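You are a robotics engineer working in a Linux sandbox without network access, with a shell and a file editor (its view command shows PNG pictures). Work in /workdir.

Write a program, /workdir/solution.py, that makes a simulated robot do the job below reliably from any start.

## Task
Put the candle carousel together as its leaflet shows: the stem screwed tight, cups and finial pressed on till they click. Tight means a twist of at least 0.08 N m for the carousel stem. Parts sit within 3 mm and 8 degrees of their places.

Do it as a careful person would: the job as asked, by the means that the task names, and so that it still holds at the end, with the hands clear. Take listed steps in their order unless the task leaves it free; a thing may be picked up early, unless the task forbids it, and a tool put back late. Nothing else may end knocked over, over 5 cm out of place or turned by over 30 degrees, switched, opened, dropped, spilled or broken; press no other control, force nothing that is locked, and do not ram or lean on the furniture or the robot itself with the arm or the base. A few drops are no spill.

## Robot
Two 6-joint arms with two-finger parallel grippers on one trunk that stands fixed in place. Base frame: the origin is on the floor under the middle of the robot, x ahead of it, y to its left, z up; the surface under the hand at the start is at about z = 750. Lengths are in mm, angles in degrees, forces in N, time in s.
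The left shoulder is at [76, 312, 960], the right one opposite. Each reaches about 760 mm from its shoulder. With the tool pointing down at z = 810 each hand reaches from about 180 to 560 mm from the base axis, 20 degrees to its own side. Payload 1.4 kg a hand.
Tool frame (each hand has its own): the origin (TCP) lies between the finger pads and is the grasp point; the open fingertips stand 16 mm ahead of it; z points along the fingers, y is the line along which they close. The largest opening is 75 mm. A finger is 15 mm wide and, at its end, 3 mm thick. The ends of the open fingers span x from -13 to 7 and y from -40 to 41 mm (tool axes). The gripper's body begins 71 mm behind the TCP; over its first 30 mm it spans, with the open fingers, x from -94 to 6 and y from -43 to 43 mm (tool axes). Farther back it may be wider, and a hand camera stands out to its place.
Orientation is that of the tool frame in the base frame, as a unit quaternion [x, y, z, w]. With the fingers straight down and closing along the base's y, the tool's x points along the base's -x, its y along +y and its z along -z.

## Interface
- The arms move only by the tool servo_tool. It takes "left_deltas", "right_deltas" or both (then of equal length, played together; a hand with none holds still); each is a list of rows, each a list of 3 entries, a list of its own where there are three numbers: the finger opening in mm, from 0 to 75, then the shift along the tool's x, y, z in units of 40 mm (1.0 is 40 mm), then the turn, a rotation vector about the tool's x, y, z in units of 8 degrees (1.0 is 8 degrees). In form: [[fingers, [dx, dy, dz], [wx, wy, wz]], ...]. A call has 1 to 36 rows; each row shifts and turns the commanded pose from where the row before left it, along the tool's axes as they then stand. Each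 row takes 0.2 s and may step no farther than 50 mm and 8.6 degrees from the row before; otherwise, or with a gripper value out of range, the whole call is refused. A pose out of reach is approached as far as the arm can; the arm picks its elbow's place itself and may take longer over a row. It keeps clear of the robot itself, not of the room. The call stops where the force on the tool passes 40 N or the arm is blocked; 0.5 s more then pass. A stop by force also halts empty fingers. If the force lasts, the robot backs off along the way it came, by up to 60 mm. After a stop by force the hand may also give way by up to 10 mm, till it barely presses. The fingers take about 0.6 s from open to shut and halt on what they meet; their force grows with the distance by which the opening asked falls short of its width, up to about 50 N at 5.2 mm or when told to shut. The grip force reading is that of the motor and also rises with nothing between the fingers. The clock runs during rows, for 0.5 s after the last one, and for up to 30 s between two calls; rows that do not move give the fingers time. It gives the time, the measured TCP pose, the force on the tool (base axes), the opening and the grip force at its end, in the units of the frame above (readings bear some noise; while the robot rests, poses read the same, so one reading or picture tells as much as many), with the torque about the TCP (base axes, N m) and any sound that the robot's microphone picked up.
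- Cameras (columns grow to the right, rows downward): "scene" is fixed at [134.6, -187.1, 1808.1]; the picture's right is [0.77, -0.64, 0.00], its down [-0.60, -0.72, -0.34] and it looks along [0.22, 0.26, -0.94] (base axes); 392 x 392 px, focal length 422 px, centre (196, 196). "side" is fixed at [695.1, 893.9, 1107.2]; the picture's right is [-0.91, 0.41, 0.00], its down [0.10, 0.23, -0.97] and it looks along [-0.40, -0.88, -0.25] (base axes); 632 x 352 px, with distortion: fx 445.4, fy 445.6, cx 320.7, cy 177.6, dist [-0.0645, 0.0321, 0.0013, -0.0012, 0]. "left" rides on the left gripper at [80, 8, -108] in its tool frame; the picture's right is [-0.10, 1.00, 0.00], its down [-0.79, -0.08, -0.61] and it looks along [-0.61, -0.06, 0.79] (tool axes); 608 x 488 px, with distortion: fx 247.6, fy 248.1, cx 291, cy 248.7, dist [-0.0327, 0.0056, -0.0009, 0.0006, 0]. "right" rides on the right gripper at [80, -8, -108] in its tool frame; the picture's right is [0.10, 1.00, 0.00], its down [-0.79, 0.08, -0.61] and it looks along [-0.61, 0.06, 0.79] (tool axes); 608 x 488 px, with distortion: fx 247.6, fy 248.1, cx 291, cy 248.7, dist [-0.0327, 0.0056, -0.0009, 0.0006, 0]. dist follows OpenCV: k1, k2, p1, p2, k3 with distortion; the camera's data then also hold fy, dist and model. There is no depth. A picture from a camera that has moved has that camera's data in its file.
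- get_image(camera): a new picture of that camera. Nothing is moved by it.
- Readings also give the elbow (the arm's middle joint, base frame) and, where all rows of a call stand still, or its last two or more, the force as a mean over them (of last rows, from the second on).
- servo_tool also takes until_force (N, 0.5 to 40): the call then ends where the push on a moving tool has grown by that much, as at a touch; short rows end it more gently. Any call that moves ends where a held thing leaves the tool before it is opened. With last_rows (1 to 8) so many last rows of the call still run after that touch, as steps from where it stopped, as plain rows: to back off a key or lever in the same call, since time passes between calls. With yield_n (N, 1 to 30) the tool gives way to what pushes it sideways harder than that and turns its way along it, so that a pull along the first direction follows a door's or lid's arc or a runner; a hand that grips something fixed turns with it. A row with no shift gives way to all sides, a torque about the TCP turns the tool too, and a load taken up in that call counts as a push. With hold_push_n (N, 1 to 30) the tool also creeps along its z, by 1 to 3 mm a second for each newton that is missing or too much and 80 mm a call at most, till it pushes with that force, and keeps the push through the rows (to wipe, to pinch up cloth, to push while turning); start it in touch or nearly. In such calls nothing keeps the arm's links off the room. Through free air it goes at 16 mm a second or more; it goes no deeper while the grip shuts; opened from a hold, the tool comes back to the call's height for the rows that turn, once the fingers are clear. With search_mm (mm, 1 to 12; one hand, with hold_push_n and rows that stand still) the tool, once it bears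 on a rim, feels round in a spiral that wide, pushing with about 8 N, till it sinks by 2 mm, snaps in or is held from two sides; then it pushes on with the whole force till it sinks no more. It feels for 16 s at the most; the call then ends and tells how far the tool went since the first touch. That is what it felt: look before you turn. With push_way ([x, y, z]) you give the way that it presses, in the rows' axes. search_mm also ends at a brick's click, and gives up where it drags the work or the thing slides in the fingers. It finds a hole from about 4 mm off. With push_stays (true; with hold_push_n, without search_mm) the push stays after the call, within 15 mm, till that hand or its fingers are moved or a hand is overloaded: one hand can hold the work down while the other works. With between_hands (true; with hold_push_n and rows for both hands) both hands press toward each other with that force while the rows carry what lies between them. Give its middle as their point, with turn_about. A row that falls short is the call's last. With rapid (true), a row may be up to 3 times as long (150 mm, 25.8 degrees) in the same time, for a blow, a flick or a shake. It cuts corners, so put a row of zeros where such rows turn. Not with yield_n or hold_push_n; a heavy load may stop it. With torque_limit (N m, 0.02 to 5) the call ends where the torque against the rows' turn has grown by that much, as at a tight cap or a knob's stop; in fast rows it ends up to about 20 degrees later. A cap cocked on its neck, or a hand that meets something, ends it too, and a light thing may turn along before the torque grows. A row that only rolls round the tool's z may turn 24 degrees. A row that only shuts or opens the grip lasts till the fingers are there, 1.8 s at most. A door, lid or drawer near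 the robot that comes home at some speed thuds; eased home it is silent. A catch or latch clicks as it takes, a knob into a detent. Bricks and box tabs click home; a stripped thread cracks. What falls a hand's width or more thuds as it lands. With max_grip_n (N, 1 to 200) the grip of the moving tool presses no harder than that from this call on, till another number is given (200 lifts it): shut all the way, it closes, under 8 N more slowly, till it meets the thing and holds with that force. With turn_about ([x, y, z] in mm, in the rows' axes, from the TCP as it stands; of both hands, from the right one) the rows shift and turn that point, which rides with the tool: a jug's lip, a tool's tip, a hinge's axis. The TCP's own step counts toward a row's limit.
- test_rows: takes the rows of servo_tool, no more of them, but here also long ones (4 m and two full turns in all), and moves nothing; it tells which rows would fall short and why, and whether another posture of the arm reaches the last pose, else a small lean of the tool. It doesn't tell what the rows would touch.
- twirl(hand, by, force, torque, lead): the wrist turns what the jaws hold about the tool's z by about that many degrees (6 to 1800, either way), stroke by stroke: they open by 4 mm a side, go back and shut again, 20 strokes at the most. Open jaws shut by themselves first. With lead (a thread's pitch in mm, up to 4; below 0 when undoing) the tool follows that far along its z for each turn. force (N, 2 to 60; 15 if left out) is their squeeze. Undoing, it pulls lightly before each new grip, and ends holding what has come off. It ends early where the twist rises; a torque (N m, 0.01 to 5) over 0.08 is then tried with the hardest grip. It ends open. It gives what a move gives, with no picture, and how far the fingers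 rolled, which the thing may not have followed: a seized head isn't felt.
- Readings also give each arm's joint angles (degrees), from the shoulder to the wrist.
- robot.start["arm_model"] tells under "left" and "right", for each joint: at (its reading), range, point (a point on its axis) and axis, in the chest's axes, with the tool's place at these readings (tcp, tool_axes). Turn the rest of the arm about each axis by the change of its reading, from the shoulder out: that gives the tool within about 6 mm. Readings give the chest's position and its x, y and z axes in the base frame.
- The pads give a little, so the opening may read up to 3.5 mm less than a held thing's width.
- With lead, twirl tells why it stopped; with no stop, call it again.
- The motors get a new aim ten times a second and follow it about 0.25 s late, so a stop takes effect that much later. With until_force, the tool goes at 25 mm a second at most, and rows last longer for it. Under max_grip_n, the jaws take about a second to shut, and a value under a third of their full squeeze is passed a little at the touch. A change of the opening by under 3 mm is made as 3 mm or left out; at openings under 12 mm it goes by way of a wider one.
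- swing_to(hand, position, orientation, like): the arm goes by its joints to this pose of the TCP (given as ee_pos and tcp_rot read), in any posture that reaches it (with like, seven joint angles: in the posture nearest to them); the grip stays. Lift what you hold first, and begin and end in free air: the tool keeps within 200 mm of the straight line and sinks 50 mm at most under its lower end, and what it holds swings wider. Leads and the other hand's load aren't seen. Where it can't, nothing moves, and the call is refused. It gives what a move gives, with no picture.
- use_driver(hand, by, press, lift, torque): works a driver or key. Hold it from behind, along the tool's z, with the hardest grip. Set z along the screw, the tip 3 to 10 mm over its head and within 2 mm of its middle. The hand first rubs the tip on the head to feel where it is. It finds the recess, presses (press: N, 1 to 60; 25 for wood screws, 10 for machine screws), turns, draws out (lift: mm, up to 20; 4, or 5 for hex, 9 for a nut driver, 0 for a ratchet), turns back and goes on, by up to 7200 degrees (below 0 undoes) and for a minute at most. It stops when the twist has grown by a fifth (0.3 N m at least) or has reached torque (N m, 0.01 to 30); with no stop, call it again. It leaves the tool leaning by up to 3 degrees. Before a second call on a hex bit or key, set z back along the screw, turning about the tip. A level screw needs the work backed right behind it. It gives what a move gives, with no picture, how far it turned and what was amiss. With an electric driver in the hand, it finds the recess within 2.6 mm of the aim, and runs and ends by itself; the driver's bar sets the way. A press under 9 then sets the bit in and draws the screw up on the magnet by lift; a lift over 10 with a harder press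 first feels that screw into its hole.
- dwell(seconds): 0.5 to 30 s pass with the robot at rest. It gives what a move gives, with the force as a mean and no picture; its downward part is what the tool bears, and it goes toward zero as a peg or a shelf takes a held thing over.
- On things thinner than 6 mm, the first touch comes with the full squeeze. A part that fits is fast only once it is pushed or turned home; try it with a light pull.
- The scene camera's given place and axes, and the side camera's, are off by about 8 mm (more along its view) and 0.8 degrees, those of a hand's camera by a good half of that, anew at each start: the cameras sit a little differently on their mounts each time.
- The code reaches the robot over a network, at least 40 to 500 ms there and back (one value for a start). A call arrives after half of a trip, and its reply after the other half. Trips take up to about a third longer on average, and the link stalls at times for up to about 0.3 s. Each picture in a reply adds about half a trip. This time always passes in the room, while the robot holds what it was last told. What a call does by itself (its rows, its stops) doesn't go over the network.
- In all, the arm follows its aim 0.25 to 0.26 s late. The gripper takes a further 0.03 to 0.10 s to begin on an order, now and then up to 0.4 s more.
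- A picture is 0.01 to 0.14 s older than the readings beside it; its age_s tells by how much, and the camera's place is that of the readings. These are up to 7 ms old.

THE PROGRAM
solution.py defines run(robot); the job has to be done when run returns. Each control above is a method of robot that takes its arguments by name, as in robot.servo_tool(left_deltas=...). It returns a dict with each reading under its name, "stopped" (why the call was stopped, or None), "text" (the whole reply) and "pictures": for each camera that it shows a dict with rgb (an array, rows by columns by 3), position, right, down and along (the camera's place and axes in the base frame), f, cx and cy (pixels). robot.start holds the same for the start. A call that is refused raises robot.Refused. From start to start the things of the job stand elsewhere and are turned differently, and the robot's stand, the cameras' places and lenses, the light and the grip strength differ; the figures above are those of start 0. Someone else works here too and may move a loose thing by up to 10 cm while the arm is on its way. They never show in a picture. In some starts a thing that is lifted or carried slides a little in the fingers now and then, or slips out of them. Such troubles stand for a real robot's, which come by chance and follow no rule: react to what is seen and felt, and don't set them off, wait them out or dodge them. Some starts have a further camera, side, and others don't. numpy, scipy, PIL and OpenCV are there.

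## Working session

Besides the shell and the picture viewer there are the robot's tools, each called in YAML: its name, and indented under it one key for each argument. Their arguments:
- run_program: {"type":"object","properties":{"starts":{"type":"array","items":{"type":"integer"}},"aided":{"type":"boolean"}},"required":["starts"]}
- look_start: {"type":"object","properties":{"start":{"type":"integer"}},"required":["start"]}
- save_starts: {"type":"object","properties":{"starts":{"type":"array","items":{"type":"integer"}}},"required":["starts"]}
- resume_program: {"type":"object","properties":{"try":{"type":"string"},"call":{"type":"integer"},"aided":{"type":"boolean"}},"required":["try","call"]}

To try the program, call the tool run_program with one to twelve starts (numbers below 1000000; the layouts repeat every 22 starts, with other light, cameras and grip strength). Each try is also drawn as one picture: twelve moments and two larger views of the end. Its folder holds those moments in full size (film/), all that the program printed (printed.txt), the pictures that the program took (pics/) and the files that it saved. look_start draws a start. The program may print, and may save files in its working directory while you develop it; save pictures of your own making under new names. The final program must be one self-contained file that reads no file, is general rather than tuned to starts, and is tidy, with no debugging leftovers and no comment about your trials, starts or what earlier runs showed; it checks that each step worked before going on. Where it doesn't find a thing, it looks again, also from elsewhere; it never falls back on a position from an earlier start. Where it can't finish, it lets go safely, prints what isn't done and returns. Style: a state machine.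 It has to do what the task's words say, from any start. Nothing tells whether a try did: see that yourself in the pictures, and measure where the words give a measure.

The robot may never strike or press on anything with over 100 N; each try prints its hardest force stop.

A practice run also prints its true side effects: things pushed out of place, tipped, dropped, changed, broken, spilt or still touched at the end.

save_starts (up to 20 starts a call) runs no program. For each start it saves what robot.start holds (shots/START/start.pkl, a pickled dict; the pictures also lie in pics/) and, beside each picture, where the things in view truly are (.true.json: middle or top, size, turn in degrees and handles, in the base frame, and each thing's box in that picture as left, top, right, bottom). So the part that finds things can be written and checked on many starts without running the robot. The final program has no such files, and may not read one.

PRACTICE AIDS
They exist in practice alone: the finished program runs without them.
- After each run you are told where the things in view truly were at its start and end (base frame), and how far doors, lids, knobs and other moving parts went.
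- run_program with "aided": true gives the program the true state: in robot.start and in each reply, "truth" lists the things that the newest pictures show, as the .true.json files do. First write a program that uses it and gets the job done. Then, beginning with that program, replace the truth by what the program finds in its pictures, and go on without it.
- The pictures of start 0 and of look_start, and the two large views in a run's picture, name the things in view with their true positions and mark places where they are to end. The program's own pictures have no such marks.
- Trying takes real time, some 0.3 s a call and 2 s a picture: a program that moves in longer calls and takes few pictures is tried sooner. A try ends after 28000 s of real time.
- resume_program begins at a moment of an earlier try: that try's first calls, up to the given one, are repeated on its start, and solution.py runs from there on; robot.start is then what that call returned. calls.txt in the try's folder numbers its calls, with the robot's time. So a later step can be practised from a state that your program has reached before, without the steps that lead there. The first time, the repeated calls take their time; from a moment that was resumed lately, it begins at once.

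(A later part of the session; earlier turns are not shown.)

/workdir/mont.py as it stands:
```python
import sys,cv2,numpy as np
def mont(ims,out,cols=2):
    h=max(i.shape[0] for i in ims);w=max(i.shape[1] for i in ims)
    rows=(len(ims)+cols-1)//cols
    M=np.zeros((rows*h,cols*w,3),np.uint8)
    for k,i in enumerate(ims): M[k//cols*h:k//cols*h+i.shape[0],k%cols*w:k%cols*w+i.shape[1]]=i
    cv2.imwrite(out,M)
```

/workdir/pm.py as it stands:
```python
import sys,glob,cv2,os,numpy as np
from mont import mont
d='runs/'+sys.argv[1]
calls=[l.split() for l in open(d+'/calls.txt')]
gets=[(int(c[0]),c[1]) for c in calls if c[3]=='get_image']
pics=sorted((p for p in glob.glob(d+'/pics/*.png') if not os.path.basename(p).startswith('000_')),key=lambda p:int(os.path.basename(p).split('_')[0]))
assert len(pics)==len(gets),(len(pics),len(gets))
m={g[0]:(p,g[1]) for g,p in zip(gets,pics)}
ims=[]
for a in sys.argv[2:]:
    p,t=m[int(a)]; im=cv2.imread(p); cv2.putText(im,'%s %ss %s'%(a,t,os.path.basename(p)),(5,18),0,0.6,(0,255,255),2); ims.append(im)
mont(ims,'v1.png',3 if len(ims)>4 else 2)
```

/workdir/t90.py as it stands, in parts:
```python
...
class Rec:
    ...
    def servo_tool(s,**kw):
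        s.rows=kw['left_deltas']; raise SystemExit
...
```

View /workdir/runs/058_start153/film.png

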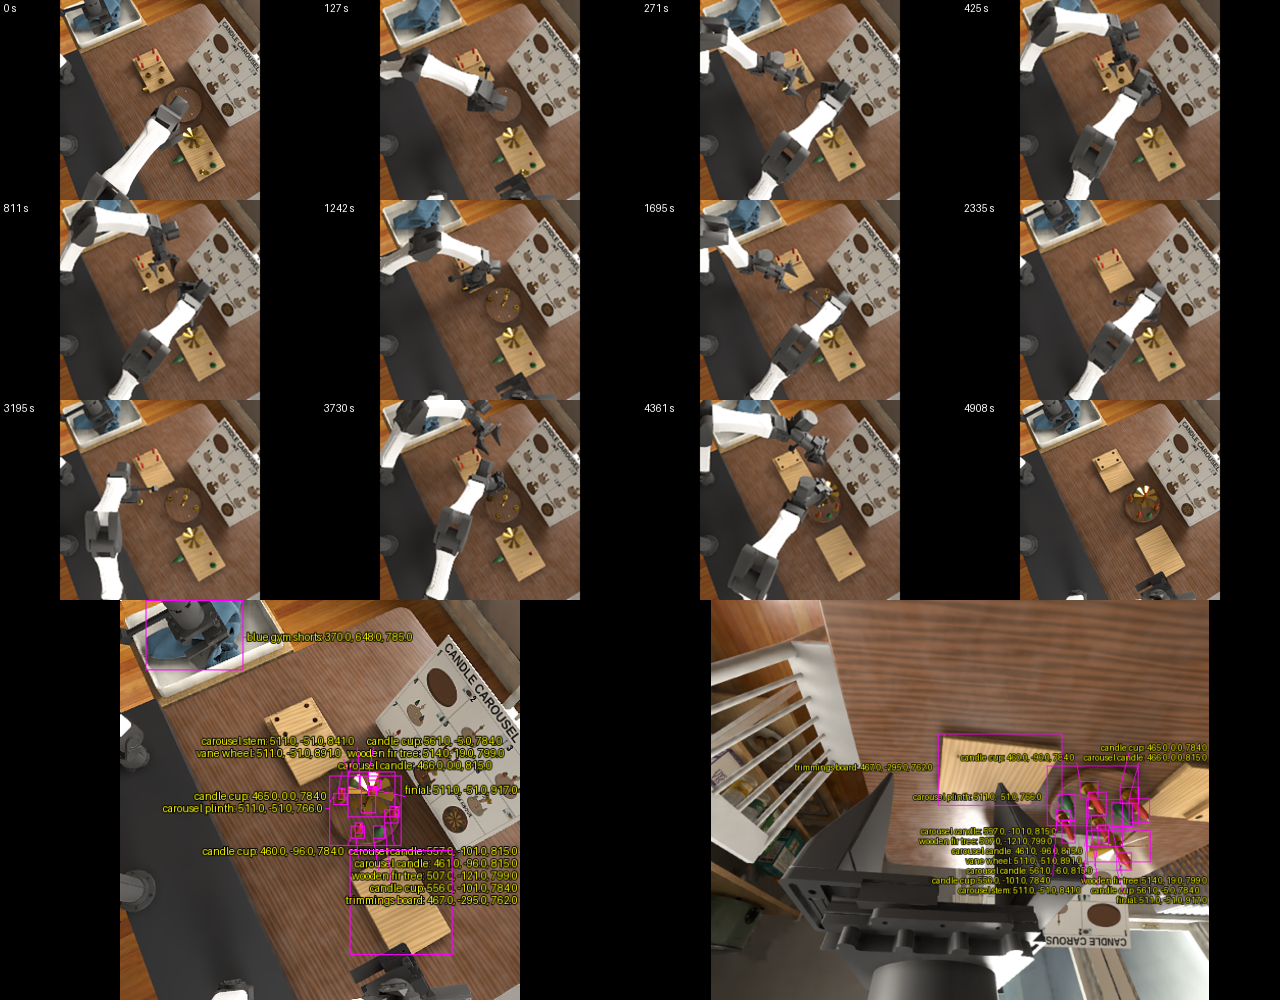

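```bash
cd /workdir; d=runs/058_start154; awk 'NR<=440{printf "%s", ($4=="get_image"?"G":($4=="swing_to"?"w":"s"))} NR%40==0 && NR<=440 {print " n="$1" t="$2}' $d/calls.txt; sed -n 290,345p $d/calls.txt | awk '{printf "%s/%s/%s ",$1,$2,substr($4,1,3)}'; echo; python - <<'E'
import subprocess
calls=[l.split() for l in open('/workdir/runs/058_start153/calls.txt')]
g=[int(c[0]) for c in calls if c[3]=='get_image']
print([n for n in g if 570<n<640],[n for n in g if 1330<n<1480])
E
```

```text
sssGsGsGsGsGsGsGssGsGsGsGsGsGsGsGssGssGs n=40 t=150.4
ssssssswssGGsssssssssGGssGGsGGssssssssss n=80 t=221.1
ssGGsGsswsGssssssssssGsssGssssssssssGssw n=120 t=295.8
sGsssssGsssGsssssGsssGssssssssGsswsGsssG n=160 t=380.8
sssGssssssGsssGsssGsswsGssGsssGsssGsssGs n=200 t=470.5
sGsssGssGsswsGsssGsssGssGsssGsssGsssGsss n=240 t=567.0
GsswsGssGsssGsssGsssGsssGsssGsssGsswsGss n=280 t=659.3
GsssGsssssGsGsGsGsGsssGssGsGsGsGsGsswsGs n=320 t=729.6
ssGsGsGsGsGsssGssGsGsGsGsGsssGsssssGGGss n=360 t=798.1
swssGssGsssssssssssGGsssssGGssssswssGssG n=400 t=912.2
sssssssssssssssGGssssssGGssssswssGssGsss n=440 t=1010.2
290/678.0/ser 291/678.3/get 292/681.0/ser 293/681.4/get 294/684.1/ser 295/684.5/get 296/687.4/ser 297/687.7/get 298/690.5/ser 299/690.8/get 300/692.6/ser 301/694.1/ser 302/699.7/ser 303/700.0/get 304/702.8/ser 305/705.2/ser 306/705.5/get 307/708.2/ser 308/708.6/get 309/711.3/ser 310/711.6/get 311/714.4/ser 312/714.7/get 313/717.4/ser 314/717.7/get 315/719.5/ser 316/720.9/ser 317/721.9/swi 318/727.8/ser 319/728.1/get 320/729.6/ser 321/732.1/ser 322/734.6/ser 323/734.9/get 324/737.6/ser 325/738.0/get 326/740.8/ser 327/741.1/get 328/743.8/ser 329/744.1/get 330/747.0/ser 331/747.3/get 332/749.2/ser 333/750.6/ser 334/756.3/ser 335/756.6/get 336/759.4/ser 337/761.9/ser 338/762.2/get 339/765.1/ser 340/765.5/get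 341/768.2/ser 342/768.5/get 343/771.3/ser 344/771.6/get 345/774.3/ser 
[573, 574, 583, 584, 587, 588, 590, 591, 595, 596, 600, 601, 604, 605, 613, 614, 620, 621, 626, 627, 629, 630, 637, 638] [1331, 1351, 1356, 1374, 1376, 1378, 1381, 1414, 1417, 1435, 1437, 1440, 1442, 1445, 1458, 1470, 1474]
```

```bash
cd /workdir; cat > p_twist.py <<'E'
import numpy as np
from scipy.spatial.transform import Rotation
WAY, STEP, COUNT = -1, 1.5, 18
def run(robot):
    r = robot.start
    if 'left_width' not in r:
        r = robot.dwell(seconds=0.5)
    side = min(('left', 'right'), key=lambda s: r[s + '_width'])
    def yaws():
        t = robot.get_image(camera='left' if side == 'right' else 'right').get('truth', [])
        return [(x['name'][9:], x['yaw'], x['centre']) for x in t if x['name'] in ('carousel stem', 'carousel plinth')]
    print(side, r[side + '_width'], r[side + '_gripper_force'], r[side + '_ft_torque'], yaws())
    for i in range(COUNT):
        R = Rotation.from_quat(r[side + '_tcp_rot']).as_matrix()
        w = R.T @ np.array([0, 0, WAY * STEP / 8])
        rows = [[0, [0, 0, 0], list(w)]] + [[0, [0, 0, 0], [0, 0, 0]]] * 3
        r = robot.servo_tool(**{side + '_deltas': rows}, turn_about=[-1, 0, 2])
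        y = Rotation.from_quat(r[side + '_tcp_rot']).as_matrix()[:, 1]
        print(i + 1, 'hand %.1f' % np.degrees(np.arctan2(y[1], y[0])), 'Tz', r[side + '_ft_torque'][2], r['stopped'], yaws() if i % 2 else '')
E
cp p_twist.py solution.py
```

```text
(no output)
```

resume_program:
  try: "058_start154"
  call: 358
  aided: true

```text
start 154: the program ran to its end; ended at 830 s after 28 calls; force stops 0; side effects: cc stem is still touched; picture: runs/059_start154/film.png
truly, at the start (base frame, mm): carousel plinth middle [484.0, 50.0, 766.0], turned -90.0 degrees; carousel candle middle [422.0, 325.0, 798.0], turned 90.0 degrees; carousel candle middle [512.0, 325.0, 798.0], turned 90.0 degrees; carousel candle middle [422.0, 375.0, 798.0], turned 90.0 degrees; carousel candle middle [512.0, 375.0, 798.0], turned 90.0 degrees; wooden fir tree middle [331.0, -255.0, 763.0], turned -90.0 degrees; wooden fir tree middle [427.0, -225.0, 795.0], turned -90.0 degrees; vane wheel middle [467.0, -145.0, 776.0], turned -90.0 degrees; candle cup middle [403.0, 188.0, 780.0], turned 44.0 degrees; candle cup middle [507.0, 210.0, 780.0], turned 90.0 degrees; candle cup middle [427.0, 270.0, 780.0], turned 90.0 degrees; candle cup middle [507.0, 270.0, 780.0], turned 90.0 degrees; carousel stem middle [427.0, -275.0, 836.0], turned -90.0 degrees; finial middle [586.0, -259.0, 758.0], turned 179.0 degrees; candle board middle [467.0, 295.0, 767.0], turned 0.0 degrees; trimmings board middle [467.0, -195.0, 762.0], turned -180.0 degrees
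truly, at the end (base frame, mm): carousel plinth middle [484.0, 51.0, 766.0], turned -93.0 degrees; carousel candle middle [422.0, 325.0, 798.0], turned 90.0 degrees; carousel candle middle [512.0, 325.0, 798.0], turned 90.0 degrees; carousel candle middle [422.0, 375.0, 798.0], turned 90.0 degrees; carousel candle middle [512.0, 375.0, 798.0], turned 90.0 degrees; wooden fir tree middle [331.0, -255.0, 763.0], turned -90.0 degrees; wooden fir tree middle [427.0, -225.0, 795.0], turned -90.0 degrees; vane wheel middle [467.0, -145.0, 776.0], turned -90.0 degrees; candle cup middle [403.0, 188.0, 780.0], turned 44.0 degrees; candle cup middle [507.0, 210.0, 780.0], turned 90.0 degrees; candle cup middle [427.0, 270.0, 780.0], turned 90.0 degrees; candle cup middle [507.0, 270.0, 780.0], turned 90.0 degrees; carousel stem middle [484.0, 51.0, 841.0], turned -13.0 degrees; finial middle [586.0, -259.0, 758.0], turned 179.0 degrees; candle board middle [467.0, 295.0, 767.0], turned 0.0 degrees; candle carousel leaflet middle [760.0, 50.0, 883.0], turned -90.0 degrees
right 23.0 50.1 [0.05, -0.09, 0.03] [('plinth', -91.0, [484.0, 51.0, 766.0]), ('stem', -11.0, [484.0, 51.0, 841.0])]
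1 hand 149.9 Tz 0.18 None 
2 hand 148.7 Tz 0.19 None [('plinth', -91.0, [484.0, 51.0, 766.0]), ('stem', -11.0, [484.0, 51.0, 841.0])]
3 hand 147.5 Tz 0.27 None 
4 hand 145.8 Tz 0.29 None [('plinth', -91.0, [484.0, 51.0, 766.0]), ('stem', -11.0, [484.0, 51.0, 841.0])]
5 hand 144.6 Tz 0.35 None 
6 hand 142.9 Tz 0.3 None [('plinth', -91.0, [484.0, 51.0, 766.0]), ('stem', -11.0, [484.0, 51.0, 841.0])]
7 hand 141.6 Tz 0.37 None 
8 hand 140.2 Tz 0.46 None [('plinth', -92.0, [484.0, 51.0, 766.0]), ('stem', -11.0, [484.0, 51.0, 841.0])]
9 hand 138.8 Tz 0.5 None 
10 hand 137.3 Tz 0.45 None [('plinth', -92.0, [484.0, 51.0, 766.0]), ('stem', -12.0, [484.0, 51.0, 841.0])]
11 hand 135.6 Tz 0.49 None 
12 hand 134.6 Tz 0.48 None [('plinth', -92.0, [484.0, 52.0, 766.0]), ('stem', -12.0, [484.0, 52.0, 841.0])]
13 hand 132.7 Tz 0.32 None 
14 hand 130.9 Tz 0.29 None [('plinth', -92.0, [484.0, 52.0, 766.0]), ('stem', -12.0, [484.0, 52.0, 841.0])]
15 hand 129.1 Tz 0.24 None 
16 hand 127.3 Tz 0.27 None [('plinth', -92.0, [484.0, 52.0, 766.0]), ('stem', -12.0, [484.0, 51.0, 841.0])]
17 hand 126.1 Tz 0.28 None 
18 hand 124.6 Tz 0.29 None [('plinth', -93.0, [484.0, 51.0, 766.0]), ('stem', -13.0, [484.0, 51.0, 841.0])]
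```

```bash
cd /workdir; cp final_v3.py solution.py; md5sum solution.py; cat $(ls -d runs/*_start154 | tail -1)/printed.txt | cut -c1-200
```

```text
5f5c029b7b5c8029eca441e2685f90d2  solution.py
right 23.0 50.1 [0.05, -0.09, 0.03] [('plinth', -91.0, [484.0, 51.0, 766.0]), ('stem', -11.0, [484.0, 51.0, 841.0])]
1 hand 149.9 Tz 0.18 None 
2 hand 148.7 Tz 0.19 None [('plinth', -91.0, [484.0, 51.0, 766.0]), ('stem', -11.0, [484.0, 51.0, 841.0])]
3 hand 147.5 Tz 0.27 None 
4 hand 145.8 Tz 0.29 None [('plinth', -91.0, [484.0, 51.0, 766.0]), ('stem', -11.0, [484.0, 51.0, 841.0])]
5 hand 144.6 Tz 0.35 None 
6 hand 142.9 Tz 0.3 None [('plinth', -91.0, [484.0, 51.0, 766.0]), ('stem', -11.0, [484.0, 51.0, 841.0])]
7 hand 141.6 Tz 0.37 None 
8 hand 140.2 Tz 0.46 None [('plinth', -92.0, [484.0, 51.0, 766.0]), ('stem', -11.0, [484.0, 51.0, 841.0])]
9 hand 138.8 Tz 0.5 None 
10 hand 137.3 Tz 0.45 None [('plinth', -92.0, [484.0, 51.0, 766.0]), ('stem', -12.0, [484.0, 51.0, 841.0])]
11 hand 135.6 Tz 0.49 None 
12 hand 134.6 Tz 0.48 None [('plinth', -92.0, [484.0, 52.0, 766.0]), ('stem', -12.0, [484.0, 52.0, 841.0])]
13 hand 132.7 Tz 0.32 None 
14 hand 130.9 Tz 0.29 None [('plinth', -92.0, [484.0, 52.0, 766.0]), ('stem', -12.0, [484.0, 52.0, 841.0])]
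15 hand 129.1 Tz 0.24 None 
16 hand 127.3 Tz 0.27 None [('plinth', -92.0, [484.0, 52.0, 766.0]), ('stem', -12.0, [484.0, 51.0, 841.0])]
17 hand 126.1 Tz 0.28 None 
18 hand 124.6 Tz 0.29 None [('plinth', -93.0, [484.0, 51.0, 766.0]), ('stem', -13.0, [484.0, 51.0, 841.0])]
```

```bash
cd /workdir; python pm.py 058_start153 590 591 630 1356 1378 1417; md5sum solution.py final_v3.py
```

```text
5f5c029b7b5c8029eca441e2685f90d2  solution.py
5f5c029b7b5c8029eca441e2685f90d2  final_v3.py
```

View /workdir/v1.png

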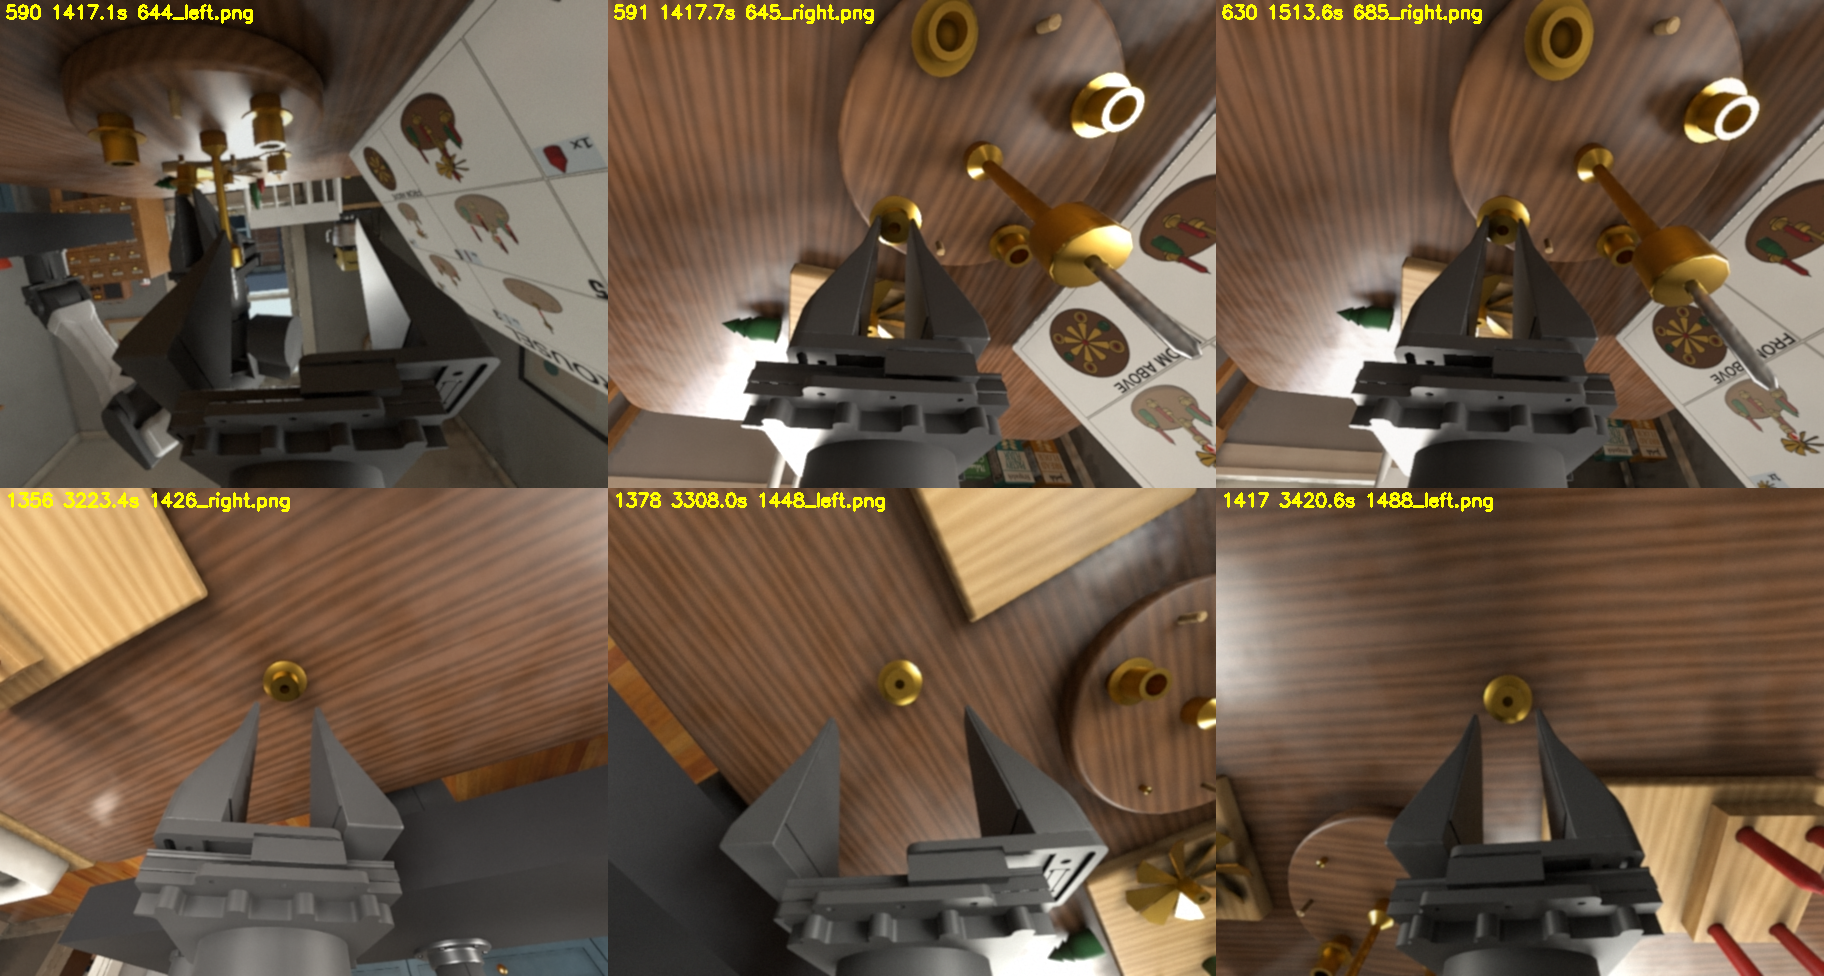

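```bash
cd /workdir; python - <<'E'
calls=[l.split() for l in open('runs/058_start153/calls.txt')]
g=[int(c[0]) for c in calls if c[3]=='get_image']
print([n for n in g if 1470<n<1560], g[-2:])
open('sel.txt','w').write(' '.join(map(str,[[n for n in g if n>=1490][0],[n for n in g if n>=1535][0]]+g[-2:])))
E
python pm.py 058_start153 $(cat sel.txt); cmp solution.py final_v3.py && cmp solution.py runs/058_start153/solution.py && echo same
```

```text
[1474, 1486, 1487, 1495, 1496, 1507, 1510, 1520, 1521, 1523, 1524, 1534, 1535, 1538, 1539, 1543, 1544, 1549, 1552] [2021, 2025]
same
```

View /workdir/v1.png

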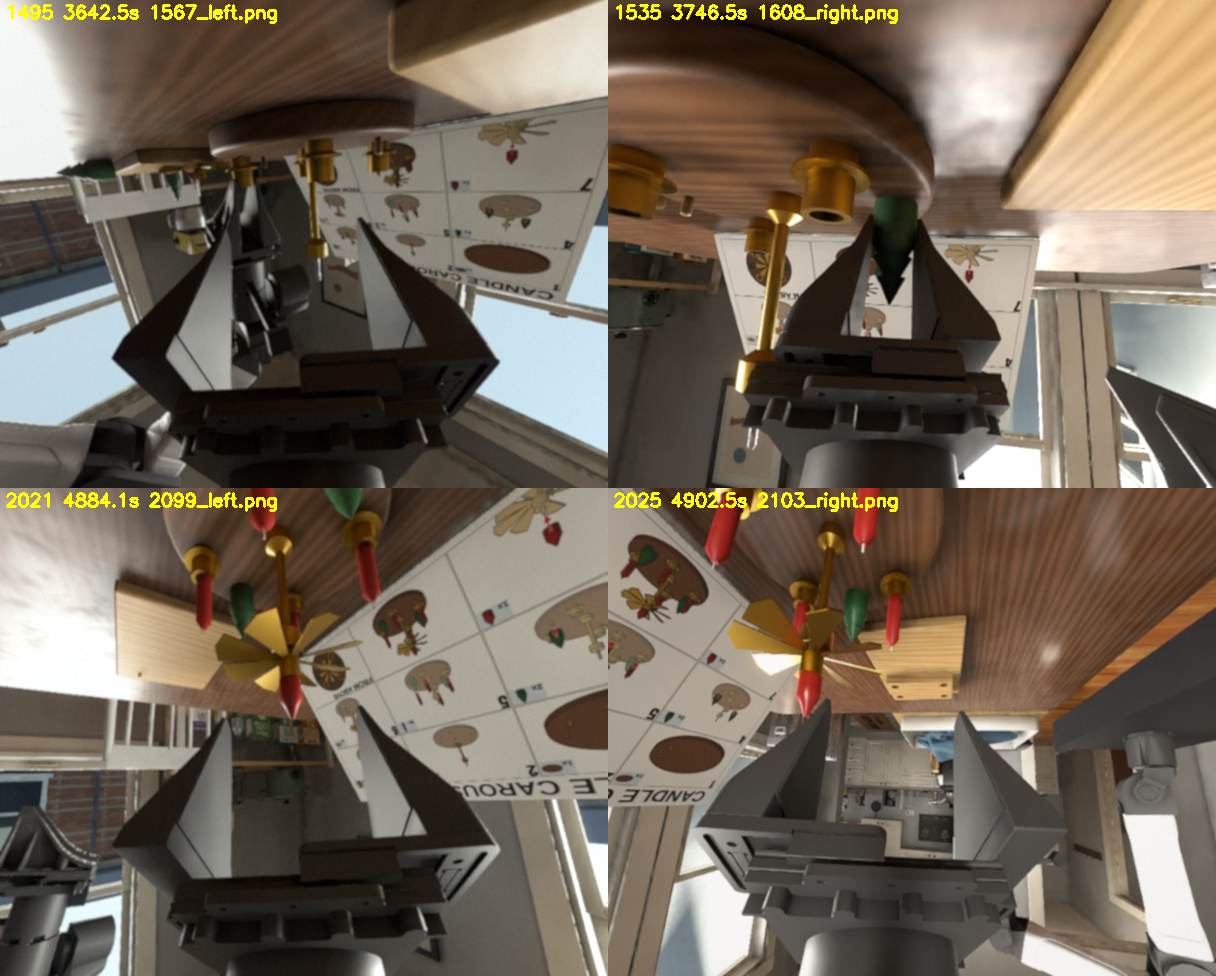

